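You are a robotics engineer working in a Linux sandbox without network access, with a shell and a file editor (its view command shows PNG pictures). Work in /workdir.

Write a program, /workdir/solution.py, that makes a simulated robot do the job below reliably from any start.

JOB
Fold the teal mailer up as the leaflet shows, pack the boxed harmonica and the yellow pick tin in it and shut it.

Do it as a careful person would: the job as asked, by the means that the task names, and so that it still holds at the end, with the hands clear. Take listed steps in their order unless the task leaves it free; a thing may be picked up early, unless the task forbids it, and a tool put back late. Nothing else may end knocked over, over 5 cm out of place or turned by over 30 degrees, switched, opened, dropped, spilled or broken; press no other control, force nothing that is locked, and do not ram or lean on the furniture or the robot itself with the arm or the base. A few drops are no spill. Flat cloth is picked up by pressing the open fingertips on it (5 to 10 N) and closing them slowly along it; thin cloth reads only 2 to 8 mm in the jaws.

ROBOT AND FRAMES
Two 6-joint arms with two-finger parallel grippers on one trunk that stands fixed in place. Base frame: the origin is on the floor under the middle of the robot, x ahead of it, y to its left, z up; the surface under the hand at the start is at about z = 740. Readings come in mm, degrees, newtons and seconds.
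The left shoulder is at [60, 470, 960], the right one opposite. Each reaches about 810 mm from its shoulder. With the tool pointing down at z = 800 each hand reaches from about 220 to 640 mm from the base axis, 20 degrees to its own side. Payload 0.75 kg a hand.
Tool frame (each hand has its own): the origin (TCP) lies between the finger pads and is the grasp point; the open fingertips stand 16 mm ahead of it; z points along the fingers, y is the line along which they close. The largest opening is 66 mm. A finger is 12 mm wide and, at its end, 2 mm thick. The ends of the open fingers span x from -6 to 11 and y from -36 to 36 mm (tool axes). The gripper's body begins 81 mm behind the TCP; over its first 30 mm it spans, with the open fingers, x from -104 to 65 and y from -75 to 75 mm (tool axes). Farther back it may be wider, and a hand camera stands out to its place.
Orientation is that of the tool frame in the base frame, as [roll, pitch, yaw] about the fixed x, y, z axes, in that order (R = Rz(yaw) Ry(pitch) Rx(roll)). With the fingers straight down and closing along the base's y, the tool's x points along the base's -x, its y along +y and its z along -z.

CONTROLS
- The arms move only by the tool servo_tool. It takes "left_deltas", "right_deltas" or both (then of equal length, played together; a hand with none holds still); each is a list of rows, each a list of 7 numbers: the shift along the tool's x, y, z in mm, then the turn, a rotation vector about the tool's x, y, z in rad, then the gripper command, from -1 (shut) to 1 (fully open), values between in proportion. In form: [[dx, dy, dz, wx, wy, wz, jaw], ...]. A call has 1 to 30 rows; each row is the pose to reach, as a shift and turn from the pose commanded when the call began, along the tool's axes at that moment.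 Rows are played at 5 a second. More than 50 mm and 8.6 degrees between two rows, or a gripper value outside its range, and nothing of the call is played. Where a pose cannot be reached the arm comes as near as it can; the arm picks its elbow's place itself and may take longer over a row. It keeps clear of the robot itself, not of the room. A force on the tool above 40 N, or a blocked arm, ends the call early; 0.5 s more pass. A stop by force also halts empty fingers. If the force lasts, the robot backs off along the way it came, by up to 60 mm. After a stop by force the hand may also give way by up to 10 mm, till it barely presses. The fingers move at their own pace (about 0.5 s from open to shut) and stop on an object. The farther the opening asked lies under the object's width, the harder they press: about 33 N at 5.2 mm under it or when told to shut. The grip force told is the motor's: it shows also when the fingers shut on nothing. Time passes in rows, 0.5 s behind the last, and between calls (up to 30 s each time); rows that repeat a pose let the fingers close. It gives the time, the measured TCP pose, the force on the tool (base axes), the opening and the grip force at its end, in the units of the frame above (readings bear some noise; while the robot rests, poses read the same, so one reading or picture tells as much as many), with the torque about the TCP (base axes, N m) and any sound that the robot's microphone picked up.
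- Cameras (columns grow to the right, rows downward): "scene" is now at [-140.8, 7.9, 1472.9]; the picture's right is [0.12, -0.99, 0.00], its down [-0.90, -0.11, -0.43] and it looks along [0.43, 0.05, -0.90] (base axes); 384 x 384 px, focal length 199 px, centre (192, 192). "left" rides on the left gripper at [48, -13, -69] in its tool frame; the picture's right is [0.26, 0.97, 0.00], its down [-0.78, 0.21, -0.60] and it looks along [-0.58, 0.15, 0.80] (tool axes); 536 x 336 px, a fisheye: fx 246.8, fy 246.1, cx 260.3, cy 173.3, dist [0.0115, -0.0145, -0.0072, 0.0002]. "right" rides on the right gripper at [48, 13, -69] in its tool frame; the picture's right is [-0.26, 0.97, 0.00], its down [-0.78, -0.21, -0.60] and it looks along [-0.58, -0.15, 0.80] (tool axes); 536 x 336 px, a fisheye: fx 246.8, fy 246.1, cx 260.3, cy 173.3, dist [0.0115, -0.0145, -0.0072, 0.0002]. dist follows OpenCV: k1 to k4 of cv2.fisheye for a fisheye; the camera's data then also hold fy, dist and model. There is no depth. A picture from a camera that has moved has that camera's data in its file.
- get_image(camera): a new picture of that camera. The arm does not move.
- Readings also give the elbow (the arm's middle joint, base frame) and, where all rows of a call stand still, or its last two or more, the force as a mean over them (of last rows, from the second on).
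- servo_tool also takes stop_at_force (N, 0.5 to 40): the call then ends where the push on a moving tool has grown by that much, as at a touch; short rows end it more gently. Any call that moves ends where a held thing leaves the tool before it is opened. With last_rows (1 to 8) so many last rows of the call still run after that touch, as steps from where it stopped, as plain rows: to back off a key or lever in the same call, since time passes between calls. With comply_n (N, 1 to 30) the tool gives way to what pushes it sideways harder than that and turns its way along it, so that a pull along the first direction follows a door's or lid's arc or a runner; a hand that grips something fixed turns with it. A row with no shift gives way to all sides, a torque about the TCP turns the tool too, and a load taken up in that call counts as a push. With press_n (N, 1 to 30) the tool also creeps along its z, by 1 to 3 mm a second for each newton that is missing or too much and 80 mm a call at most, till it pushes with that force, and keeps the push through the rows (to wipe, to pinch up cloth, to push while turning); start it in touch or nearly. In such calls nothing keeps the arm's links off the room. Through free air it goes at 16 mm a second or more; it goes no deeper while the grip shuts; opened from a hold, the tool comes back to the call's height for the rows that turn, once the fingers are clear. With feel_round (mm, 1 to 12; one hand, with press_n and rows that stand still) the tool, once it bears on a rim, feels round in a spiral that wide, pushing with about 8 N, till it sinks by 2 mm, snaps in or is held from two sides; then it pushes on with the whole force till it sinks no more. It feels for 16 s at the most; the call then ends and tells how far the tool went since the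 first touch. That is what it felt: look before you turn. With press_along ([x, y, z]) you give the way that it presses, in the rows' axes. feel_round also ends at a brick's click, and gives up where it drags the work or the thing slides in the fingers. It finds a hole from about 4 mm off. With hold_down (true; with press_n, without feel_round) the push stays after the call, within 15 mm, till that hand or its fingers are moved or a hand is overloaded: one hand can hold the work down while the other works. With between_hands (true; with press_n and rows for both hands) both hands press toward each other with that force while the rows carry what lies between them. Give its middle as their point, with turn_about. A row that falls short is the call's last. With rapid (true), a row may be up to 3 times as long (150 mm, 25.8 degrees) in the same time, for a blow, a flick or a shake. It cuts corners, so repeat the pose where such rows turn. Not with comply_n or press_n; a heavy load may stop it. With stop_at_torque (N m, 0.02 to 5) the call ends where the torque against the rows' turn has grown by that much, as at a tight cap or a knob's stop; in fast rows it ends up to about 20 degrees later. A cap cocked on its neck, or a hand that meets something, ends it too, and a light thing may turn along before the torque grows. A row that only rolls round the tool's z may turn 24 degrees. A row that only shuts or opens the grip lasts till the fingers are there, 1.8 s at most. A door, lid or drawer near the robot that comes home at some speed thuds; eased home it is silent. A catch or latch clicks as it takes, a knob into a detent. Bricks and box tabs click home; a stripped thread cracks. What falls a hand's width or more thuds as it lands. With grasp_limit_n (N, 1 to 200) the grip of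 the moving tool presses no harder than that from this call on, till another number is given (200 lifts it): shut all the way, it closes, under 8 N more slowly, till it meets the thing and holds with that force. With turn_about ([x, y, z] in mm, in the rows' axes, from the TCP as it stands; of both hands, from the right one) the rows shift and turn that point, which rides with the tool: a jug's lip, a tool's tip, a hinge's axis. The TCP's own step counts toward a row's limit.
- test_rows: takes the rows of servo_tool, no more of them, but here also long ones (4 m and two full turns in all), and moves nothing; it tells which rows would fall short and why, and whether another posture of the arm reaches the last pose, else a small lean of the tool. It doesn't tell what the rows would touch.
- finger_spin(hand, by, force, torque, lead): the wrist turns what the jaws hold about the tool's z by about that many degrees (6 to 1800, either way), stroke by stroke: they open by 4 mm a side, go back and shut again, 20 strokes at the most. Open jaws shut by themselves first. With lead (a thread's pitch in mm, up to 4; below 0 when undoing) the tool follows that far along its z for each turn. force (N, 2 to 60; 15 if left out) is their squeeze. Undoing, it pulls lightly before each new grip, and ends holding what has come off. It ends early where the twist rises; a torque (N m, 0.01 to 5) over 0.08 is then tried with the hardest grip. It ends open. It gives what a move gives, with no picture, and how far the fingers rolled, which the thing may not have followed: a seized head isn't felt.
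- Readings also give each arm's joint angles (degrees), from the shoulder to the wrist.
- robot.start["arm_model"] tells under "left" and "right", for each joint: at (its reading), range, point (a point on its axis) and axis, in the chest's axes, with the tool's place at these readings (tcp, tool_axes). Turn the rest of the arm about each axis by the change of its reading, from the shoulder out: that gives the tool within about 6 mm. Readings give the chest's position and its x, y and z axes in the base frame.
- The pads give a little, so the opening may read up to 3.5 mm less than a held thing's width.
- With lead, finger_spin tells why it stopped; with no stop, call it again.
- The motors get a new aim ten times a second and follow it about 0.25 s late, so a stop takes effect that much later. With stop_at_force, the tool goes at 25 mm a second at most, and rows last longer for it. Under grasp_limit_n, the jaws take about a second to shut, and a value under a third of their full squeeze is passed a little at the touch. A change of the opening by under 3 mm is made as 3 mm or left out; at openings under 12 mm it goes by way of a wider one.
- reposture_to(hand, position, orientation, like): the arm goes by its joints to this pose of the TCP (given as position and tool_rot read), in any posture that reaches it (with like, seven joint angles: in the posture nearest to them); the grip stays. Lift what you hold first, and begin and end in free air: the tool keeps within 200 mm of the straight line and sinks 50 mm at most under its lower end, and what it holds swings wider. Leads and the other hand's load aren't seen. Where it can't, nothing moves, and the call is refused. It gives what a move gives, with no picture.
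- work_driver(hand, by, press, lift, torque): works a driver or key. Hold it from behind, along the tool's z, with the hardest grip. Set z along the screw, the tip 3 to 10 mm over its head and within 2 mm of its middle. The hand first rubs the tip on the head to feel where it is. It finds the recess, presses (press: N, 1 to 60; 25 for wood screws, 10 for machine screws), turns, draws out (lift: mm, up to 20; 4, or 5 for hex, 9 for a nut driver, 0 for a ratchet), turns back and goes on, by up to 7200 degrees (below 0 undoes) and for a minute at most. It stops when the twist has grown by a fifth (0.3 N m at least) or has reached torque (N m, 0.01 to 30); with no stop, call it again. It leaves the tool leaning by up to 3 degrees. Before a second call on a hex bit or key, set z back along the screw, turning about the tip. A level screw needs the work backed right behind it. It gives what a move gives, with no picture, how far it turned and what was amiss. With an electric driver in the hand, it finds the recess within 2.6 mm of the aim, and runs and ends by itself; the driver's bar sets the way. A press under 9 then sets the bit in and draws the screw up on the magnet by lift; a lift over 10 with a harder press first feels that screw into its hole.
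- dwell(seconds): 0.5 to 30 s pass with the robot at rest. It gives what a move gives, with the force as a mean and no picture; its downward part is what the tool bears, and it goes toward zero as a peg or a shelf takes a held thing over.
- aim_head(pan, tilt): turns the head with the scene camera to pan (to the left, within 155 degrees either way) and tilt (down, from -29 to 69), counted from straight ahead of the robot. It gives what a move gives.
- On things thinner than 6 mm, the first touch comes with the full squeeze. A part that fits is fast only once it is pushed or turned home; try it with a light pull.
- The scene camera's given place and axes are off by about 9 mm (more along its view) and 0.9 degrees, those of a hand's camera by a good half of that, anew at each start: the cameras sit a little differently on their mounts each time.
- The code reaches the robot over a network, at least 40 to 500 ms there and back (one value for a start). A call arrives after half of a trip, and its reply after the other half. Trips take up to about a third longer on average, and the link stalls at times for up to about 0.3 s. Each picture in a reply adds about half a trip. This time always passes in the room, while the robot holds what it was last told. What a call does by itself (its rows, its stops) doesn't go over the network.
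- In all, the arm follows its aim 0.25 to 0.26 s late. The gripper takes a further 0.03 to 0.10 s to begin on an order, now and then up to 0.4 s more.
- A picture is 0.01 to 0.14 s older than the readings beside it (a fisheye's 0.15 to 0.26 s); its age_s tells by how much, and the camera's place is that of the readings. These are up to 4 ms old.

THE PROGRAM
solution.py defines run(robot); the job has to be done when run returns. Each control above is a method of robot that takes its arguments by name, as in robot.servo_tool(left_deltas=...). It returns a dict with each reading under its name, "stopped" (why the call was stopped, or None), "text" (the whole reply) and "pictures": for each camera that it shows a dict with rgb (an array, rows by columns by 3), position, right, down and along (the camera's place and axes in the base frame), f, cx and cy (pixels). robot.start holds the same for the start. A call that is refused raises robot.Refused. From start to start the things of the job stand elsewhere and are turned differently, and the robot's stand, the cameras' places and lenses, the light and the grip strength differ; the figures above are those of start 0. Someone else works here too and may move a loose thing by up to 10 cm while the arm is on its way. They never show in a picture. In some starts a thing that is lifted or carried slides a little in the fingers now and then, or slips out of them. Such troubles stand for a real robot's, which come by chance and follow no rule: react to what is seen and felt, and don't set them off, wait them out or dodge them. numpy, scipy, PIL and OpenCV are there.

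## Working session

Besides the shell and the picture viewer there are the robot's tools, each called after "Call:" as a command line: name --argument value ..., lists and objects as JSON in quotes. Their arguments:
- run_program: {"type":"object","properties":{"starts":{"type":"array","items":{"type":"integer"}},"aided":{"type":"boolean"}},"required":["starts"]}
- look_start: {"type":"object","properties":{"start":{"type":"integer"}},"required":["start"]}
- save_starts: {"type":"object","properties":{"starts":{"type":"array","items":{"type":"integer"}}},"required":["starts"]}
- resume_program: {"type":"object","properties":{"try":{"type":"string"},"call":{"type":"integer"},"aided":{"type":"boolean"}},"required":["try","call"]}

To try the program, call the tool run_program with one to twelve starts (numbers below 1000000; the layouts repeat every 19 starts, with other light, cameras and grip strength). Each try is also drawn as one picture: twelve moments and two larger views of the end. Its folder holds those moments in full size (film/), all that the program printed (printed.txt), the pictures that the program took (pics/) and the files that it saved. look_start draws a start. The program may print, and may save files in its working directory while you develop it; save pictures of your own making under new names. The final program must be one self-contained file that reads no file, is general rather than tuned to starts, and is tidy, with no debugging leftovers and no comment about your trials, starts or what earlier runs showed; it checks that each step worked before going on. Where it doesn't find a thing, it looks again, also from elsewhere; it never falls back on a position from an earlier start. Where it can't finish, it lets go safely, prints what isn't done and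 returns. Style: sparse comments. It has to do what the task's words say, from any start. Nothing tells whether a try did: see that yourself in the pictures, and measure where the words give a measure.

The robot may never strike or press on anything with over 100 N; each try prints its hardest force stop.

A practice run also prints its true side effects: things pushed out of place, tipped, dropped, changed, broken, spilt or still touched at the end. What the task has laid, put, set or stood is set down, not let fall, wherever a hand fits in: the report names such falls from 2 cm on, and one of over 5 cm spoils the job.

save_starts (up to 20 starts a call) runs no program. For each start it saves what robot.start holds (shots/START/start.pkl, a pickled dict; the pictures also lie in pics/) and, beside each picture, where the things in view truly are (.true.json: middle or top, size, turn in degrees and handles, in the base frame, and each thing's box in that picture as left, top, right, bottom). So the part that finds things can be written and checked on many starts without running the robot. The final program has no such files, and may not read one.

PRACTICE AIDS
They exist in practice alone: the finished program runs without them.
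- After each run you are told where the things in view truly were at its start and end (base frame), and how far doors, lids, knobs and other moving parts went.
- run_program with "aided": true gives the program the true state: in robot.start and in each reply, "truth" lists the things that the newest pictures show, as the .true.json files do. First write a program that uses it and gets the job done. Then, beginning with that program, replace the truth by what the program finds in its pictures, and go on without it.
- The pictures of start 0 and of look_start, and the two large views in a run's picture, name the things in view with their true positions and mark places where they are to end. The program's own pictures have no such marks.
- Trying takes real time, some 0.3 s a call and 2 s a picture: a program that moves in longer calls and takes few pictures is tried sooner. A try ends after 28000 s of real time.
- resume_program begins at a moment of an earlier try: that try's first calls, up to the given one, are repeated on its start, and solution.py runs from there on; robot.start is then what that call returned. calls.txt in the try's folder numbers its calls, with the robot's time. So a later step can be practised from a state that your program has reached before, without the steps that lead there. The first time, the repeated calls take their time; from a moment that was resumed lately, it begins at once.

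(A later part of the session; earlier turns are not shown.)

```bash
cd /workdir && cat dev/steps.py
```

```text
MIRROR = np.diag([1., -1, 1])
def sided(a, p, R):
    """A point and axes given for the left hand, mirrored for the right one."""
    return (np.array(p, float), R) if a.side > 0 else (MIRROR @ p, MIRROR @ R @ MIRROR)
def lean(out=0, ahead=0, spin=0):
    """The left tool's axes: spun about its length, its top leant toward the lid and then to its own side."""
    return rot(X, -out) @ rot(Y, ahead) @ tool(spin)
def at(b, a, p, R, gap=SHUT, finger=0, push=(0, 0, 0), frame=None):
    """The hand's pose for a place in the box's frame; finger picks one fingertip in place of the middle."""
    p, R = sided(a, np.array(p, float) - R[:, 1] * finger * gap / 2, R)
    G, t = frame or b.box.frames()['base']
    return Pose(t + G @ p, G @ R, gap, G @ sided(a, push, R)[0])
def parked(a): return Pose(np.array([330, a.side * 290, 950.]), sided(a, np.zeros(3), lean(10, 0, -60))[1])

def hold(b, a, p, R, gap=OPEN, force=9, high=60):
    w = at(b, a, [*p, 4], R, gap)
    b.swing({a: w.back(high)}, hold=0)
    b.go(a, w.back(10), hold=1); b.settle(a, 2.5)
    b.go(a, w, w.but(push=-force * Z), step=4)
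def let_go(b, a, high=60):
    w = a.goal.but(push=0 * Z)
    b.go(a, w, w.back(8), w.back(high), step=15)

def drag(b, goal):
    """Slides the flat blank by two fingertips in the notches between its back ears and wings."""
    arms, start = list(b.arms.values()), b.box.at
    def notch(a, y, z, push=0):
        leans = [(out, ahead) for out in (15, 25, 35, 45, 55) for ahead in (0, -10, -20, -30)]
        pose = lambda l, y, z, push=0: at(b, a, [118, y, z + 3], lean(*l, -90), push=-push * Z)
        return pose(max(leans, key=lambda l: min(a.ease(pose(l, 95, 0), pose(l, 125, 40)), 25) + .4 * l[1] - .02 * abs(l[0] - 30)), y, z, push)
    b.swing({a: notch(a, 125, 40) for a in arms})
    b.follow({a: [notch(a, 112, 7)] for a in arms}, hold=1)
    for a in arms: b.settle(a, 2)
    b.follow({a: [notch(a, 110, 0), notch(a, 110, 0, 1.2), notch(a, 88, 0, 1.2)] for a in arms}, step=4); show(b, 'notch', arms)
    routes = {a: [] for a in arms}
    for b.box.at in np.linspace(start, goal, 5)[1:]:
        for a in arms: routes[a].append(notch(a, 90, 0, 1.2))
    b.follow(routes, step=6, turn=2, hold=1); show(b, 'moved', arms)
    b.follow({a: [notch(a, 100, 0), notch(a, 106, 8), notch(a, 125, 40)] for a in arms}, step=15)

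def about(b, a, crease, out, R):
    """Poses of the outer fingertip at radius r and some degrees round a crease that lies on the table."""
    finger = np.sign(out @ R[:, 1])
    toe = 4.85 * abs(R[2, 0]) + max(0, -2.2 * finger * R[2, 1])
    def tip(r, deg, gap=OPEN, shift=0):
        return at(b, a, np.r_[crease, toe] + r * (out * cos(deg) + Z * sin(deg)) + shift, R, gap, finger)
    return tip
def pry(b, a, name, tip, r):
    """Bends a flat panel off the table by the friction of a fingertip on its cut edge; each go leaves it a little higher."""
    inward = tip(r - 1, 0).p - tip(r, 0).p
    reach = tip(r, 0).p - [60, 470 * a.side, 0]
    askew = math.degrees(math.atan2(np.cross(inward, reach)[2], inward @ reach))
    # The arm is stiff along its reach, and only a push near that line keeps the finger from skidding.
    push = 14 * rot(Z, np.clip(.65 * askew, -20, 20)) @ inward
    b.swing({a: tip(r + 6, 0).moved(45 * Z)})
    for _ in range(8):
        b.go(a, tip(r + 7, 0).moved(5 * Z), hold=1); b.settle(a, 2)
        b.go(a, tip(r + 6, 0).but(push=-3.5 * Z), *[tip(r - 3, 0).but(push=6.5 * inward - 3.5 * Z)] * 3,
             tip(r - 2, 0).but(push=push - 3 * Z), step=3)
        b.go(a, *[tip(r - 2, t).but(push=push) for t in (0, 0, 0, *range(1, 9), *range(10, 31, 2))]); show(b, 'up', [a])
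        b.go(a, tip(r, 30), tip(r + 14, 30), hold=1)
        see(b, [a], name)
        if b.box.fold[name] > 8: return
    raise Trouble(f'the {name} panel does not come off the table')
def scoop(tip, r, **kw):
    """Fingertip poses that take a pried panel from its slant up to 60 degrees."""
    return [tip(r + 5, 2, **kw), *[tip(k * r, t, **kw) for k, t in ((.95, 2), (.83, 9), (.75, 23), (.72, 40), (.73, 54))]]

def raise_back(b, a):
    o = b.other(a)
    hold(b, o, (70, 50), lean(20, 0, -90), force=16)
    z = -np.array([sin(35), cos(35), 0])
    flat = np.array([np.cross(Z, z), Z, z]).T
    def grip(wall, ear, gap=SHUT, finger=0, down=0):
        p, R = b.box.place([88, 110, CARD], flat, 'left back ear', back=wall, left_back_ear=ear)
        G, t = b.box.frames()['base']
        return at(b, a, (p - t) @ G + G.T @ R[:, 1] * finger * CARD, G.T @ R, gap, finger, -down * Z)
    tip = about(b, a, (86, 84.8), Y, rot(X, 50) @ flat)
    pry(b, a, a.h + ' back ear', tip, 49)
    b.go(a, tip(56, 1), tip(41, 1), tip(37, 12), tip(35, 30), grip(0, 50, OPEN, -1), step=3); show(b, 'lift', [a])
    b.go(a, grip(0, 50, 8, -1), step=4); show(b, 'closing', [a])
    b.go(a, grip(0, 50), hold=3); show(b, 'grip', [a])
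    let_go(b, o); b.swing({o: parked(o)})
    mark(b, 'gripped')
    path = lambda wall, down=0: grip(wall, np.interp(wall, [0, 45, 90, 120, 155], [50, 35, 0, -20, -35]), down=down)
    start, route = b.box.at.copy(), []
    for wall in range(10, 91, 10):
        b.box.at = start + (np.array([385, 0, 0]) - start) * np.clip((wall - 20) / 70, 0, 1)
        route.append(path(wall))
    b.go(a, *route[:3], step=8, turn=3); show(b, '30', [a])
    b.go(a, *route[3:6], step=8, turn=3); show(b, '60', [a])
    b.go(a, *route[6:], step=8, turn=3); show(b, '90', [a])
    for wall in (105, 120, 135, 150):
        b.go(a, path(wall, 5), turn=3, hold=1); show(b, wall, [a])
    b.call('dwell', seconds=5)
    b.go(a, *map(path, range(140, 89, -10)), turn=3, hold=1); show(b, 'back', [a])
    b.go(a, grip(90, 10), hold=1)
    b.go(a, grip(90, 10, 30), hold=2); show(b, 'open', [a])
    b.go(a, grip(90, 10, 30).back(60)); show(b, 'away', [a])

def raise_front(b, a):
    o = b.other(a)
    hold(b, o, (24, -3), lean(0, 20, 0), force=16); show(b, 'hold', [o])
    tip = about(b, a, (-53.5, 30), -X, rot(Y, -12) @ lean(35, 0, -90))
    pry(b, a, 'front', tip, 61)
    b.go(a, *scoop(tip, 61), step=3); show(b, 'scoop', [a])
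    push = lambda deg: tip(50, deg, gap=24, shift=40 * Y)
    b.go(a, tip(47, 65, shift=10 * Y), tip(49, 76, gap=44, shift=25 * Y), push(88), step=4); show(b, '90', [a, o])
    for wall in (110, 130, 145, 155):
        b.go(a, *[push(t - 5) for t in (wall - 10, wall - 5, wall)], step=4, hold=1); show(b, wall, [a, o])
    b.call('dwell', seconds=5)
    b.go(a, *map(push, range(140, 69, -10)), step=6, hold=1); show(b, 'back', [a, o])
    b.go(a, push(70).moved(30 * Z), push(70).back(90))
    let_go(b, o); show(b, 'done', [a, o])

def on_front(b, a, gap=SHUT, down=0):
    return at(b, a, [-53.5, 20, 38], lean(32, 0, -90), gap, push=-down * Z)
def grasp_front(b, a):
    b.box.at[:2] = b.box.place([-36 * cos(b.box.fold['front']), 0, 0])[0][:2]
    b.box.fold['front'] = 90
    w = on_front(b, a, 30)
    b.swing({a: w.back(70)}, hold=0)
    b.go(a, w.back(36), hold=1); b.settle(a, 2)
    b.go(a, w, step=8, hold=1); b.settle(a)
    b.go(a, on_front(b, a), hold=3); show(b, 'grasp', [a])
def shift_box(b, a, to):
    route = []
    for b.box.at in np.linspace(b.box.at, to, 5)[1:]: route.append(on_front(b, a))
    b.go(a, *route, step=8, turn=3, hold=1); b.settle(a)
def release_front(b, a):
    b.go(a, on_front(b, a), hold=1)
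    b.go(a, on_front(b, a, 30), hold=1)
    b.go(a, on_front(b, a, 30).back(70), step=15)

def fold_ear(b, a, wall, to):
    e = 1 if wall == 'back' else -1
    R = lean(44, -27, -184) if e > 0 else lean(45, -3, -175)
    def tip(deg, force=0, r=38):
        along, normal = np.array([-e * sin(deg), cos(deg), 0]), np.array([e * cos(deg), sin(deg), 0])
        return at(b, a, [e * (53.5 + 22 * cos(b.box.fold[wall])), 84.8, 24] + r * along + 6.5 * normal, R, push=-force * normal)
    start = b.box.fold[f'{a.h} {wall} ear'] - 18
    b.swing({a: tip(start, r=65).back(60)}, hold=0)
    b.go(a, tip(start, r=65), tip(start), step=12)
    for t in (60, 120):
        b.go(a, *[tip(t, max(t, 0) / 60) for t in np.linspace(start, t, 6)], step=6, hold=1); show(b, t, [a]); start = t
    b.go(a, *[tip(t, max(t, 0) / 60) for t in np.linspace(start, to, 6)], step=6, hold=1); show(b, to, [a, b.other(a)])
    b.insist(a, a.goal.push / np.linalg.norm(a.goal.push), 6); show(b, a.goal.push, [a, b.other(a)])
    b.go(a, *[tip(t, (t - 80) / 30) for t in np.linspace(to, 80, 5)], tip(70), step=8)
    b.go(a, tip(70).back(90)); show(b, 'away', [a])

def tip_box(b, a, deg):
    """The hand on the front wall tips the box up about the base's edge on its own side."""
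    G, pivot = rot(X, -deg), np.array([0, 88, 0])
    return at(b, a, pivot + G @ ([-53.5, 20, 38] - pivot) + deg / 4 * Z, G @ lean(32, 0, -90))
def raise_side(b, a):
    o = b.other(a)
    under = lambda y, z, gap=OPEN: at(b, a, [-15, y, z], lean(50, 10, 0), gap, 1)
    b.swing({a: under(240, 50)}, hold=0)
    b.go(o, tip_box(b, o, 8), hold=1); show(b, 'tipped', [o])
    b.go(a, under(232, 14), hold=1); b.settle(a, 2)
    b.go(a, under(195, 13), step=8); show(b, 'under', [a])
    b.follow({a: [under(194, 20), under(189, 35)], o: [on_front(b, o), on_front(b, o, down=8)]}, step=6, hold=1); show(b, 'down', [a, o])
    b.go(a, *[under(*k) for k in ((170, 66, 56), (140, 89, 46), (103, 98, 46), (80, 98, 46), (62, 91, 46))], step=6, hold=2); show(b, 'up', [a])
    b.go(a, under(90, 100, 46), under(140, 92, 46), under(185, 75, 46), step=10); show(b, 'rest', [a])
    b.go(a, under(200, 130, 46))
def roll_side(b, a):
    o = b.other(a)
    def jaws(y, z, out, gap): return at(b, a, [-5, y, z], lean(out, np.interp(out, [0, 30], [-14, -22]), -180), gap, 1)
    b.swing({a: jaws(185, 115, 30, 50)}, hold=0)
    b.go(a, jaws(175, 72, 30, 50), hold=1); b.settle(a, 2); show(b, 'ready', [a])
    b.go(a, *[jaws(*k) for k in ((124, 90, 28, 50), (98, 91, 26, 50), (76, 82, 25, 52), (65, 73, 25, 49))], step=5); show(b, 'over', [a])
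    b.go(a, *[jaws(*k) for k in ((56, 67, 25, 44), (51, 60, 22, 43), (50, 49, 14, 42), (52, 37, 6, 39), (58, 26, 0, 33))], step=5); show(b, 'down', [a])
    pinch = lambda gap, z, up=0: at(b, a, [-5, 84.8, z], lean(0, -14, -180), gap, push=up * Z)
    b.go(o, on_front(b, o, down=5))
    clicks = b.clicks
    for k in ((22, 29, 0), (14, 30, 2), (0, 31, 3), (0, 31, 3)):
        b.go(a, pinch(*k), hold=3); show(b, k, [a])
    b.go(a, pinch(0, 31, -18), hold=5, grasp_limit_n=7); show(b, ('seat', b.clicks - clicks), [a])
    b.go(a, pinch(0, 25), pinch(24, 25), hold=2, grasp_limit_n=200); show(b, 'open', [a])
    top = lambda z, force=0, gap=SHUT: at(b, a, [-5, 83.5, z], lean(12, -14, -180), gap, push=-force * Z)
    b.go(a, top(80, gap=24), step=12, hold=1); a.learn(.3)
    b.go(a, top(74), hold=3); b.settle(a); show(b, 'near', [a])
    b.go(a, top(65), top(65, 16), step=3, hold=2); show(b, 'press', [a])
    b.go(a, top(66), top(80), at(b, a, [-5, 115, 95], lean(12, -14, -180))); show(b, 'off', [a])
def right_back(b, a, to):
    """Pushes the back wall upright by the lid's wing."""
    def tip(wall, off=0):
        p, _ = b.box.place([172, 105, -6 - off], on='left wing', back=wall)
        G, t = b.box.frames()['base']
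        return at(b, a, (p - t) @ G, lean(45, 22, 0))
    now = b.box.fold['back']
    b.swing({a: tip(now, 14).back(70)}, hold=0)
    b.go(a, tip(now, 14), hold=1); b.settle(a, 2)
    b.go(a, tip(to), step=5, hold=2); show(b, 'upright', [a])
    b.go(a, tip(now, 10), tip(now, 10).back(60)); show(b, 'off', [a])

def fold_tuck(b, a, out=65, spin=90):
    """Leans the lid back, which makes room for packing, and bends the tuck flap."""
    def grip(lid, tuck, gap=SHUT): return at(b, a, [0, 54, 30], lean(out, 0, spin), gap, frame=b.box.upright('tuck', lid=lid, tuck=tuck))
    w = grip(b.box.fold['lid'], 0, 40)
    b.swing({a: w.back(60)}, hold=0)
    b.go(a, w.back(30), hold=1); b.settle(a, 2)
    b.go(a, w, step=12); b.go(a, w.but(gap=SHUT), hold=3); show(b, 'grip', [a])
    for k in ((-15, 20), (-29, 50), (-29, 80), (-29, 108)):
        b.go(a, grip(*k), turn=4, hold=1); show(b, k, [a, b.other(a)])
    b.call('dwell', seconds=2)
    b.go(a, grip(-24, 85), grip(-15, 60), turn=4, hold=1); show(b, 'back', [a])
    b.go(a, grip(-15, 60, 24), hold=2)
    b.go(a, grip(-15, 60, 24).back(60), step=15); show(b, 'away', [a])
    b.box.fold.update(lid=-15, tuck=60)

def turn_wing(b, a, out=36, to=85):
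    """Pinches the wing and turns it about its crease."""
    def grip(deg, gap=SHUT):
        G = rot(Z, deg)
        return at(b, a, [0, 77, 58] + 37 * G @ Y, G @ lean(out, 0, -90), gap, frame=b.box.upright('lid'))
    now = b.box.fold[a.h + ' wing']
    w = grip(now, 40)
    b.swing({a: w.back(70)}, hold=0)
    b.go(a, w.back(36), hold=1); b.settle(a, 2)
    b.go(a, w, step=12); b.go(a, grip(now), hold=3); show(b, 'grip', [a])
    b.go(a, *map(grip, np.linspace(now, to, 8)), turn=4, hold=1); show(b, to, [a, b.other(a)])
    b.go(a, *map(grip, np.linspace(to, .6 * to, 4)), hold=1)
    b.go(a, grip(.6 * to, 24), hold=2); show(b, 'open', [a])
    b.go(a, grip(.6 * to, 24).back(55), step=15)
    b.box.fold[a.h + ' wing'] = .6 * to
def press_wing(b, a, out=55):
    """The front finger sweeps the wing round while the rear one backs the lid."""
    def tip(deg, r=38, rear=9):
        x, y = [0, 77] + r * np.array([-sin(deg), cos(deg)]) + 3 * np.array([cos(deg), sin(deg)])
        return at(b, a, [x, y, 58], lean(out, 0, -90), rear - x, -1, frame=b.box.upright('lid'))
    now = b.box.fold[a.h + ' wing'] - 20
    b.swing({a: tip(now).back(45)}, hold=1); b.settle(a, 2)
    b.go(a, tip(now), step=12)
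    b.go(a, *map(tip, np.linspace(now, 115, 6)), step=6, hold=1); show(b, 115, [a, b.other(a)])
    b.go(a, *[tip(t, rear=r) for t, r in ((125, 8), (135, 7), (145, 5), (155, 3))], step=6, hold=1); show(b, 155, [a, b.other(a)])
    b.go(a, tip(162, rear=1), hold=2); show(b, 'squeeze', [a]); print(b.last.get(a.h + '_grip_force'))
    b.call('dwell', seconds=5)
    b.go(a, *map(tip, range(150, 69, -10)), step=8)
    b.go(a, tip(70).back(60)); show(b, 'away', [a])
    b.box.fold[a.h + ' wing'] = 94

def on_side(b, a, gap=SHUT, down=0):
    return at(b, a, [-28, 84.8, 42], lean(0, -26, -180), gap, push=-down * Z)
def grasp_side(b, a):
    w = on_side(b, a, 36)
    b.swing({a: w.back(70)}, hold=0)
    b.go(a, w.back(36), hold=1); b.settle(a, 2)
    b.go(a, w, step=8, hold=1); b.settle(a)
    b.go(a, on_side(b, a), hold=3); show(b, 'grasp', [a])
def shift_side(b, a, to):
    route = []
    for b.box.at in np.linspace(b.box.at, to, 5)[1:]: route.append(on_side(b, a))
    b.go(a, *route, step=8, turn=3, hold=1); b.settle(a)
def release_side(b, a):
    b.go(a, on_side(b, a), hold=1)
    b.go(a, on_side(b, a, 30), hold=1)
    b.go(a, on_side(b, a, 30).back(70), step=15)

def pack(b, a, x, y, yaw, width, place):
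    """Lifts a thing by two of its sides and sets it down in the box."""
    over = Pose(np.array([x, y, TABLE + 5]), tool(yaw))
    b.swing({a: over.back(70)}, hold=0)
    b.go(a, over.back(30), hold=1); b.settle(a)
    b.go(a, over, step=10, hold=1); b.settle(a)
    b.go(a, over.but(gap=SHUT), hold=4, grasp_limit_n=12); show(b, 'grip', [a])
    b.go(a, over.but(gap=SHUT).back(95), step=15, hold=1); show(b, 'lifted', [a])
    b.swing({a: place[0]}, hold=0)
    b.go(a, place[1], hold=1); b.settle(a); show(b, 'over', [a])
    b.go(a, *place[2:], step=8, hold=1); show(b, 'down', [a])
    b.go(a, place[-1].but(gap=width + 8), hold=3, grasp_limit_n=200); show(b, 'open', [a])
    b.go(a, *[w.but(gap=width + 8) for w in place[-2::-1]], step=10); show(b, 'out', [a])
def pack_harmonica(b, a, x, y, yaw):
    place = [at(b, a, p, lean(0, -22, -90)) for p in ((-25, 160, 90), (-20, 0, 85), (5, 0, 50), (22, 0, 22), (25, 0, 13))]
    spin = b.box.at[2] - 90 * a.side
    pack(b, a, x, y, spin + (yaw - spin + 90) % 180 - 90, 34, place)
def pack_tin(b, a, x, y):
    place = [at(b, a, p, lean(0, -tilt, -180)) for *p, tilt in ((-35, 160, 80, 10), (-24, 0, 78, 8), (-21, 0, 40, 3), (-19, 0, 8, 0))]
    pack(b, a, x, y, b.box.at[2] + 180, 50, place)

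def shut_lid(b, a):
    o = b.other(a)
    stop = at(b, o, [56, 0, 40], lean(0, 54, 0), 56)
    b.swing({o: stop.moved(b.box.place([30, 0, 0])[0] - b.box.place([0, 0, 0])[0]).moved(110 * Z)}, hold=0)
    b.go(o, stop.back(25), hold=1); b.settle(o, 2)
    b.go(o, stop.back(3), step=6, hold=1); show(b, 'stop', [o])
    mark(b, 'stop')
    R = lean(10, -10, -90)
    def steer(lid, tuck, s=24, off=0, push=(0, 0, 0)):
        """The front fingertip on the tuck flap and the rear one, where it can reach, on the lid."""
        along, across = rot(Y, -lid) @ Z, rot(Y, -lid - tuck) @ Z
        corner = np.array([53.5, 12, 62.6]) + 103.9 * along
        front = corner + s * across + (CARD + off) * np.cross(Y, across)
        gap = (corner + CARD * np.cross(Y, along) - front) @ np.cross(Y, along) / (R[:, 1] @ np.cross(Y, along))
        return at(b, a, front, R, np.clip(gap, 24, OPEN), -1, push)
    lid, tuck = b.box.fold['lid'], b.box.fold['tuck']
    b.swing({a: steer(lid, tuck).back(50)}, hold=0)
    b.go(a, steer(lid, tuck).back(10), hold=1); b.settle(a); show(b, 'ready', [a])
    for k in ((lid + 3, tuck + 4), (8, 66), (22, 78), (35, 94), (41, 101), (46, 108), (50, 112), (54, 115), (60, 114), (68, 110)):
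        b.go(a, steer(*k, push=np.interp(k[0], [0, 50], [0, 1]) * np.array([1.5, 0, -2.5])), step=5, hold=1); show(b, k, [a, o])
    def press(lid, u, gap=OPEN, force=2):
        along = rot(Y, -lid) @ Z
        return at(b, a, np.array([53.5, 12, 62.6]) + (103.9 - u) * along + CARD * np.cross(Y, along), R, gap, 1, [0, 0, -force])
    for k in ((70, 40), (76, 36), (82, 32), (88, 28), (91, 28, OPEN, 8)):
        b.go(a, press(*k), step=5, hold=1); show(b, k, [a, o])
    b.go(a, press(88, 28, force=0), press(88, 28, force=0).back(70)); show(b, 'off', [a])
    b.go(o, stop.back(60))
```

```bash
cd /workdir && for f in harness.py mk.py lib.py dry.py geo.py opt.py e1.py e2.py parts tsee.py mont.py; do echo "#### $f"; cat dev/$f; done; cat /tmp/pre.py; ls runs | tail -5; ls runs/053*; cat runs/053*/calls.txt | head -20
```

```text
#### harness.py

import base64, copy
np.set_printoptions(suppress=True, linewidth=220, precision=2)
LOG = []
SHORT = {'front wall': 'F', 'back wall': 'B', 'lid': 'lid', 'tuck flap': 'tuck'}
for _s in ('left', 'right'):
    for _n, _k in (('front ear', 'fe'), ('back ear', 'be'), ('outer wall', 'o'), ('wall top', 't'), ('inner wall', 'i'), ('lid wing', 'w')): SHORT[f'{_s} {_n}'] = _s[0].upper() + _k
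def truth(r):
    T = {}
    for t in r.get('truth') or []:
        n = t['name'].replace('teal mailer ', '')
        if n in SHORT: T[SHORT[n]] = t['now']
        elif n == 'teal mailer': T['box'] = (*t['centre'], t['yaw'] + 90, t['tilt'])
        elif n[:6] in ('boxed ', 'yellow'): T[n[:6]] = (*t['centre'], t['yaw'])
    return T
def _call(s, name, **kw):
    r = getattr(s.robot, name)(**kw)
    s.n = getattr(s, 'n', 0) + 1
    s.last = r
    LOG.append(dict(n=s.n, name=name, kw=kw, r=r, state=copy.deepcopy({k: v for k, v in s.__dict__.items() if k not in ('robot', 'last')})))
    extra = [l for l in r['text'].split('\n') if not l.startswith(('time_s', 'left_', 'right_', 'chest', 'head', 'left joints', 'right joints', 'taken'))]
    if extra: print('TEXT', s.n, extra)
    return r
Bot.call = _call
STATES = {}
def mark(b, name):
    STATES[name] = pickle.dumps({k: v for k, v in b.__dict__.items() if k not in ('robot', 'r', 'last')})
    print('MARK', name, b.n)
SHOWN = {}
def fmt(v): return ','.join(f'{x + 0:.0f}'.replace('-0', '0') for x in np.round(v))
def show(b, tag='', arms=(), all=False):
    T = truth(b.last)
    T = {k: v for k, v in T.items() if all or np.abs(np.subtract(v, SHOWN.get(k, 0))).max() > .6}
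    SHOWN.update(T)
    G, t = b.box.frames()['base']
    if 'box' in T: T['box'] = '/'.join(f'{v:.0f}' for v in np.array(T['box']) + [*getattr(b, 'gauge', (0, 0)), -741, 0, 0])
    for k in ('boxed ', 'yellow'):
        if k in T: T[k] = '/'.join(f'{v:.0f}' for v in T[k])
    print(b.n, tag, *[f'{a.h[0]}:{fmt((a.pose()[0] - t) @ G)} e{fmt(a.error() @ G)} w{a.width}' for a in arms],
          ' '.join(f'{k}={v}' for k, v in sorted(T.items()) ))
def cheat(b):
    T = truth(b.last)
    if 'box' in T:
        if not hasattr(b, 'gauge'): b.gauge = b.box.at[:2] - T['box'][:2]
        b.box.at = np.array([*(T['box'][:2] + b.gauge), T['box'][3]])
    for k, v in T.items():
        if k in LONG: b.box.fold[LONG[k]] = v
def see(b, arms, *names):
    for a in arms: b.look(a); cheat(b)
LONG = {'F': 'front', 'B': 'back', 'lid': 'lid', 'tuck': 'tuck'}
for _s in SIDE:
    for _n, _k in (('front ear', 'fe'), ('back ear', 'be'), ('outer', 'o'), ('top', 't'), ('inner', 'i'), ('wing', 'w')): LONG[_s[0].upper() + _k] = f'{_s} {_n}'
def resume(robot):
    b = Bot.__new__(Bot)
    import io
    class U(pickle.Unpickler):
        def find_class(s, m, n): return globals()[n] if n in ('Arm', 'Box', 'Bot', 'Pose') else super().find_class(m, n)
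    b.__dict__.update(U(io.BytesIO(base64.b64decode(STATE))).load())
    b.robot, b.last = robot, robot.start
    for a in b.arms.values(): a.read(b.last)
    return b
import sys, types
_m = types.ModuleType('devmod'); sys.modules['devmod'] = _m
for _n in ('Arm', 'Box', 'Pose'):
    if _n in globals(): globals()[_n].__module__ = 'devmod'; setattr(_m, _n, globals()[_n])
def run(robot):
    b = resume(robot) if STATE else Bot(robot)
    try: main(b)
    except Exception:
        import traceback; print(traceback.format_exc()[-900:])
    finally:
        pickle.dump(LOG, open('log.pkl', 'wb')); pickle.dump(STATES, open('states.pkl', 'wb'))
#### mk.py
import sys, pickle, base64, glob
# mk.py experiment.py [run-number call|mark]
argv = sys.argv[:]
parts = open('dev/parts').read().split()
src = ''.join(open(f'dev/{f}.py').read() for f in parts + ['harness'])
st = ''
if len(argv) > 2:
    d = glob.glob(f'runs/{int(argv[2]):03d}_*' if argv[2].isdigit() else f'runs/{argv[2]}')[0]
    S = pickle.load(open(d + '/states.pkl', 'rb'))
    if argv[3].isdigit():
        if int(argv[3]) in S: raw = S[int(argv[3])]
        else:
            exec(open('dev/lib.py').read())
            e = [e for e in pickle.load(open(d + '/log.pkl', 'rb')) if e['n'] == int(argv[3])][0]
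            raw = pickle.dumps(e['state'])
    else:
        raw = S[argv[3]]
    st = base64.b64encode(raw).decode()
    print(d, [l for l in open(d + '/printed.txt') if l.startswith('MARK ' + argv[3] + ' ')])
open('solution.py', 'w').write(src + f'\nSTATE = {st!r}\n' + ''.join(open(f).read() for f in argv[1].split(',')))
compile(open('solution.py').read(), 'solution.py', 'exec')
#### lib.py
import sys, types, glob
for f in open('dev/parts').read().split(): exec(open(f'dev/{f}.py').read())
exec(open('dev/harness.py').read())
def load(n): return pickle.load(open(glob.glob(f'runs/{n:03d}_*')[0] + '/log.pkl', 'rb'))
def jac(h, q):
    p, R = fk(h, q); J = np.zeros((6, 6))
    for j in range(6):
        d = np.zeros(6); d[j] = .01
        p2, R2 = fk(h, q + d); J[:3, j] = (p2 - p) / 1000 / math.radians(.01); J[3:, j] = Rot.from_matrix(R2 @ R.T).as_rotvec() / math.radians(.01)
    return J
exec(open('dev/geo.py').read())
exec(open('dev/opt.py').read())
def loadd(d): return pickle.load(open(glob.glob(f'runs/{d}*')[0] + '/log.pkl', 'rb'))
def trace(d, lo, hi, hands=SIDE):
    for e in loadd(d):
        if not lo <= e['n'] <= hi: continue
        st, r = e['state'], e['r']
        if 'left_position' not in r: print(e['n'], e['name']); continue
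        G, t = st['box'].frames()['base']; out = []
        for h in hands:
            a = st['arms'][h]; q = ik(h, np.array(r[h + '_position'], float), rpy(r[h + '_tool_rot']))
            p = a.pose(q)[0]
            out.append(f"{h[0]}{len(e['kw'].get(h + '_deltas', []))} {((p - t) @ G).round().astype(int)} e{((p - a.goal.p) @ G).round().astype(int)} f{(np.array(r[h + '_ft_force']) @ G).round().astype(int)} w{r[h + '_grip_width']}")
        T = truth(r)
        print(e['n'], *out, {k: v for k, v in T.items() if k == 'box' or (np.isscalar(v) and abs(v) > 2)})
#### dry.py
# dry.py 'code' : runs steps without the robot and reports what comes near
exec(open('dev/lib.py').read())
class Fake: start = pickle.load(open('shots/4/start.pkl', 'rb'))
b = Bot(Fake); b.n = 0; b.box = Box(345, 0, 0); b.last = {}
ROWS = []; LIM = 8; FING = False
def play(s, paths, **kw):
    s.n += 1; near = {}; lo, hi = np.full(6, 999.), np.full(6, -999.)
    n = len(next(iter(paths.values())))
    for i in range(n):
        for a, path in paths.items():
            q, w = path[i]
            if abs(q - a.aim).max() > 25: near['JUMP'] = round(abs(q - a.aim).max())
            a.aim = a.q = q; a.goal = w; a.width = max(w.gap, 3); lo, hi = np.minimum(lo, q), np.maximum(hi, q)
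        if i % 3 and i != n - 1: continue
        for a in paths:
            o = s.other(a).goal
            for k, v in clear(a.h, *a.goal[:3], s.box, None, o[:3], lim=LIM).items():
                if k == 'JOINT': near[k] = v
                elif FING or k[0] != 'f' or '/o' in k or 'plate' in k: near[a.h[0] + ':' + k] = min(v, near.get(a.h[0] + ':' + k, 99))
    ROWS.append((copy.deepcopy(s.box), [a.goal[:3] for a in s.arms.values()]))
    import inspect
    fr = [f for f in inspect.stack()[1:] if f.function not in ('swing', 'follow', 'go', 'settle')][0]
    if near: print(s.n, fr.function, ''.join(a.h[0] for a in paths), n, near)
Bot.play = play
Bot.call = lambda s, name, **kw: {}
Bot.look = lambda s, a: None
def show(b, tag='', *a, **k): print('  --', b.n, tag)
def mark(b, n): pass
def cheat(b): pass
def see(b, arms, *names):
    for n in names: b.box.fold[n] = max(b.box.fold[n], 12)
def pic(*ns, **kw): cv2.imwrite('v/d.png', np.vstack([draw(ROWS[n - 1][0], ROWS[n - 1][1], **kw) for n in ns]))
for a in b.arms.values(): a.goal = parked(a); a.aim = a.q = a.joints(a.goal)
Arm.error = lambda s: np.zeros(3)
exec(sys.argv[1])
#### geo.py
from scipy.spatial import ConvexHull
def cuboid(x, y, z): return np.array([[a, b, c] for a in x for b in y for c in z], float)
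def hand_hulls(w):
    H = {}
    for s in (1, -1):
        P = []
        for k, xa, xb, ya, yb in ((0, -1.2, 8.5, 0, 2.2), (60, -23.1, 20.7, 6.1, 27.8), (97, -25, 25, 8, 30)):
            P += [[x, s * (w / 2 + y), 15.7 - k] for x in (xa, xb) for y in (ya, yb)]
        H['f+' if s > 0 else 'f-'] = np.array(P)
    H['rail'] = cuboid((-15, 17), (-75, 75), (-80, -106))
    H['mount'] = cuboid((-104, -62), (-23, 23), (-97, -150))
    H['arm'] = cuboid((-62, -20), (-23, 23), (-118, -155))
    H['cam'] = cuboid((36, 66), (-26, 26), (-64, -92))
    H['body'] = cuboid((-27, 29), (-33, 33), (-106, -215))
    return {k: v - TIP for k, v in H.items()}
def dense(P, ds=6):
    h = ConvexHull(P); out = []
    for tri in P[h.simplices]:
        n = int(max(np.linalg.norm(tri - np.roll(tri, 1, 0), axis=1)) / ds) + 1
        out += [tri[0] + (tri[1] - tri[0]) * i / n + (tri[2] - tri[0]) * j / n for i in range(n + 1) for j in range(n + 1 - i)]
    return np.unique(np.round(out), axis=0), np.unique(h.equations.round(5), axis=0)
_HC = {}
def hand(w):
    w = round(w)
    if w not in _HC: _HC[w] = {k: (*dense(v, 8), v) for k, v in hand_hulls(w).items()}
    return _HC[w]
def panel_points(ds=6):
    out = {}
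    for n, (_, _, _, line) in PANELS.items():
        L = np.array(line, np.float32); lo, hi = L.min(0), L.max(0)
        P = [(x, y) for x in np.arange(lo[0], hi[0], ds) for y in np.arange(lo[1], hi[1], ds) if cv2.pointPolygonTest(L, (float(x), float(y)), False) >= 0]
        for a, c in zip(L, np.roll(L, 1, 0)): P += list(np.linspace(a, c, int(np.linalg.norm(a - c) / 2.5) + 2))
        out[n] = np.c_[np.array(P), np.full(len(P), CARD)]
    return out
PP = panel_points()
def sdist(P, eq): return (eq[:, :3] @ P.T + eq[:, 3:]).max(0).min()
def clear(h, p, R, w, box=None, fold=None, other=None, lim=12, fine=False):
    rd = (lambda v: round(v, 1)) if fine else round
    """near things of a hand pose"""
    out = {}
    q = ik(h, p - R @ TIP, R)
    if q is None: out['REACH'] = 0
    elif not (q[1] < 66 and q[2] > 28 and 8 < q[4] < 120 and abs(q[5]) < 166 and abs(q[3]) < 166): out['JOINT'] = tuple(q.round().astype(int).tolist())
    H = hand(w)
    if box is not None: BP = {n: (PP[n] @ G.T + t - p) @ R for n, (G, t) in box.frames(fold).items()}
    for k, (P, eq, V) in H.items():
        Q = P @ R.T + p
        z = (V @ R.T + p)[:, 2].min() - TABLE
        if z < lim and (k[0] != 'f' or z < -1): out[k + '/table'] = rd(z)
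        d = np.maximum(Q[:, 0] - 165, Q[:, 2] - 835).min()
        if d < lim: out[k + '/plate'] = rd(d)
        if box is not None:
            for n, S in BP.items():
                d = sdist(S, eq) - CARD
                if d < (lim if k[0] != 'f' or fine else 3): out[k + '/' + n] = rd(d)
        if other is not None:
            p2, R2, w2 = other
            for k2, (_, eq2, _) in hand(w2).items():
                d = sdist((Q - p2) @ R2, eq2)
                if d < lim + 8: out[k + '/o' + k2] = rd(d)
    return out
def draw(box, hands, fold=None, views=((0, 90), (-90, 0), (180, 0), (-130, 30)), sc=1.0, size=420):
    faces = []
    for n, (G, t) in box.frames(fold).items():
        L = np.array(PANELS[n][3]); faces.append((np.c_[L, np.full(len(L), CARD)] @ G.T + t, (150, 150, 40)))
    for p, R, w in hands:
        for k, V in hand_hulls(w).items():
            Q = V @ R.T + p
            faces += [(Q[s], (60, 60, 200) if k == 'cam' else (110, 110, 110)) for s in ConvexHull(V).simplices]
    ims = []
    for az, el in views:
        d = rot(Z, az) @ rot(Y, -el) @ X if el != 90 else Z
        r = np.cross(Z, d) if el != 90 else -Y
        r /= np.linalg.norm(r); u = np.cross(d, r)
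        im = np.full((size, size, 3), 235, np.uint8); zb = np.full((size, size), -1e9); c0 = np.r_[box.at[:2], TABLE + 70]
        gx, gy = np.meshgrid(np.arange(size), np.arange(size))
        for P, col in faces:
            Q = np.c_[(P - c0) @ r * sc + size / 2, -(P - c0) @ u * sc + size / 2, (P - c0) @ d]
            m = np.zeros((size, size), np.uint8); cv2.fillPoly(m, [np.round(Q[:, :2]).astype(np.int32)], 1)
            e = np.zeros((size, size), np.uint8)
            if col[0] == 150: cv2.polylines(e, [np.round(Q[:, :2]).astype(np.int32)], True, 1)
            k = np.linalg.lstsq(np.c_[Q[:, :2], np.ones(len(Q))], Q[:, 2], rcond=1e-6)[0]
            z = np.clip(k[0] * gx + k[1] * gy + k[2], Q[:, 2].min(), Q[:, 2].max())
            n = np.linalg.svd(P - P.mean(0))[2][2]
            w = (m > 0) & (z > zb); zb[w] = z[w]; im[w] = np.array(col) * (.6 + .4 * abs(n @ np.array([.3, .5, .81]))); im[w & (e > 0)] = 0
        if el == 0: cv2.line(im, (0, int(size / 2 + 70 * sc)), (size, int(size / 2 + 70 * sc)), (0, 100, 200))
        ims.append(im)
    return np.hstack(ims)
#### opt.py
def score(a, poses, skip, other=None, lim=30):
    worst = (99, '')
    for w, fold in poses:
        q = a.joints(w)
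        if q is None: return (-99, 'ik')
        worst = min(worst, (a.ease(w) * 1.5, 'joint'))
        for k, v in clear(a.h, *w[:3], b.box, fold, other, lim=lim, fine=True).items():
            if k == 'JOINT': continue
            if k[0] == 'f' and k.split('/')[1] in skip: 
                if v < -.5 + skip[k.split('/')[1]]: worst = min(worst, (v, k))
                continue
            worst = min(worst, (v, k))
    return round(float(worst[0]), 1), worst[1]
def search(f, lo, hi, n=150, m=250, keep=4, seed=0):
    rng = np.random.default_rng(seed); lo, hi = np.array(lo, float), np.array(hi, float)
    pop = sorted([(f(x), tuple(x)) for x in lo + (hi - lo) * rng.random((n, len(lo)))], reverse=True)[:keep]
    for s, x in pop:
        x = np.array(x)
        for i in range(m):
            y = np.clip(x + (hi - lo) * rng.normal(size=len(x)) * .12 * (1 - .85 * i / m) * (rng.random(len(x)) < .5), lo, hi)
            t = f(y)
            if t[0] >= s[0]: s, x = t, y
        print(s, x.round().astype(int).tolist(), flush=True)
#### e1.py
def park(b): b.swing({a: parked(a) for a in b.arms.values()})
def view(b, a, p=(0, 115, 110), R=lean(30, 0, -90)):
    b.swing({a: at(b, a, p, R, OPEN)}, hold=2); b.look(a); cheat(b)
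def main(b):
    calibrate(b); park(b); b.look(b.L); b.look(b.R); cheat(b); mark(b, 'cal')
    s = 1 if b.box.at[2] > 0 else -1
    drag(b, (330, -20 * s, 47 * s)); cheat(b)
    park(b); mark(b, 'dragged')
    raise_front(b, b.R if s > 0 else b.L); cheat(b); park(b); mark(b, 'front')
    raise_back(b, b.L if s > 0 else b.R); cheat(b); park(b); mark(b, 'back')
    for a in (b.L, b.R):
        o = b.other(a)
        grasp_front(b, o); shift_box(b, o, (390, 15 * a.side, -15 * a.side)); b.go(o, on_front(b, o, down=7), hold=1); show(b, 'held', [o])
        view(b, a)
        fold_ear(b, a, 'back', 152); fold_ear(b, a, 'front', 138)
        view(b, a); mark(b, 'ears' + a.h)
        if a is b.L: release_front(b, o); park(b); cheat(b)
    for a in (b.R, b.L):
        o = b.other(a)
        b.swing({a: parked(a)})
        if a is b.L: grasp_front(b, o)
        shift_box(b, o, (392, -38 * a.side, 18 * a.side)); show(b, 'held', [o])
        if a is b.R: right_back(b, a, 92)
        raise_side(b, a); mark(b, 'raised' + a.h)
        roll_side(b, a); mark(b, 'rolled' + a.h)
        view(b, a); release_front(b, o); park(b); cheat(b); show(b, all=True)
    mark(b, 'walls')
#### e2.py
def park(b): b.swing({a: parked(a) for a in b.arms.values()})
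def main(b):
    shut_lid(b, b.L); park(b); show(b, all=True)
#### parts
base cam vis bot box see cal steps
#### tsee.py
exec(open('dev/lib.py').read())
import time
def overlay(v, box, tag=''):
    im = v.pic['rgb'][..., ::-1].copy(); im[v.known < .5] = im[v.known < .5] * .6 + [40, 0, 40]
    k, P, uv, n = v.expect(*stacked(box.frames())); off, found, known = v.match(uv, n, 3)
    for p, f, kn in zip(uv, found, known): cv2.circle(im, tuple(np.round(p).astype(int).tolist()), 1, (0, 255, 0) if f else (0, 0, 255) if kn else (200, 200, 200), -1)
    cv2.putText(im, tag, (5, 15), 0, .5, (255, 255, 255)); return im
def sheet(ims, out='v/a.png', cols=3):
    while len(ims) % cols: ims.append(0 * ims[0])
    cv2.imwrite(out, np.vstack([np.hstack(ims[i:i + cols]) for i in range(0, len(ims), cols)]))
def mkview(s): return View(s['pic'], *s['cam'], [Pose(*a.pose(), a.width) for a in (s['a'], s['o'])])
SN = {v: k for k, v in LONG.items()}
if __name__ == '__main__':
    S = pickle.load(open('v/set.pkl', 'rb')); rng = np.random.default_rng(0); ims = []
    for s in S:
        v = mkview(s); box = Box(*s['at']); box.fold.update(s['fold'])
        box.at = box.at + rng.uniform(-1, 1, 3) * [10, 10, 4]
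        t = time.time(); q = fit_box(box, [v], {})
        g, n = np.sum(list(q.values()), 0)
        print(s['id'], (box.at - s['at']).round(1), int(g), int(n), {SN[k]: round(box.fold[k] - s['fold'][k]) for k in box.fold if abs(box.fold[k] - s['fold'][k]) > 2}, round(time.time() - t, 1))
        ims.append(overlay(v, box, s['id']))
    sheet([ims[i] for i in (16,18,23,24,26,31,33,35,36)])
#### mont.py
import sys, cv2, numpy as np
# usage: mont.py out cols scale files...   (hand pictures are turned upright with flag r)
out, cols, sc = sys.argv[1], int(sys.argv[2]), float(sys.argv[3])
fl = sys.argv[4:]
r = fl[0] == 'r'
if r: fl = fl[1:]
ims = []
for f in fl:
    im = cv2.imread(f)
    if r and 'scene' not in f: im = im[::-1, ::-1].copy()
    im = cv2.resize(im, None, fx=sc, fy=sc, interpolation=cv2.INTER_CUBIC if sc > 1 else cv2.INTER_AREA)
    cv2.putText(im, f.split('/')[-1][:-4], (4, 14), 0, 0.5, (0, 255, 255), 1)
    ims.append(im)
H = max(i.shape[0] for i in ims); W = max(i.shape[1] for i in ims)
ims = [np.pad(i, ((0, H - i.shape[0]), (0, W - i.shape[1]), (0, 0))) for i in ims]
while len(ims) % cols: ims.append(ims[0] * 0)
cv2.imwrite(out, np.vstack([np.hstack(ims[k:k + cols]) for k in range(0, len(ims), cols)]))
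def walls():
    for h in SIDE:
        for k in ('front ear','back ear','outer','top','inner'): b.box.fold[f'{h} {k}']=90
    b.box.fold.update(front=90,back=88.5)
def put(a,w): a.goal=w; a.aim=a.q=a.joints(w)
049_start10
050_start4
051_start4
052_start4
053_start4
calls.txt
film
film.png
log.pkl
printed.txt
solution.py
states.pkl
1 2.9 s servo_tool
2 5.7 s servo_tool
3 6.0 s get_image
4 9.9 s servo_tool
5 10.2 s get_image
6 13.2 s servo_tool
7 13.5 s get_image
8 20.1 s servo_tool
9 20.4 s get_image
10 22.9 s servo_tool
11 23.2 s get_image
12 27.2 s servo_tool
13 27.6 s get_image
14 30.3 s servo_tool
15 30.6 s get_image
16 33.9 s servo_tool
17 36.3 s servo_tool
18 36.6 s get_image
19 40.5 s servo_tool
20 40.8 s get_image
```

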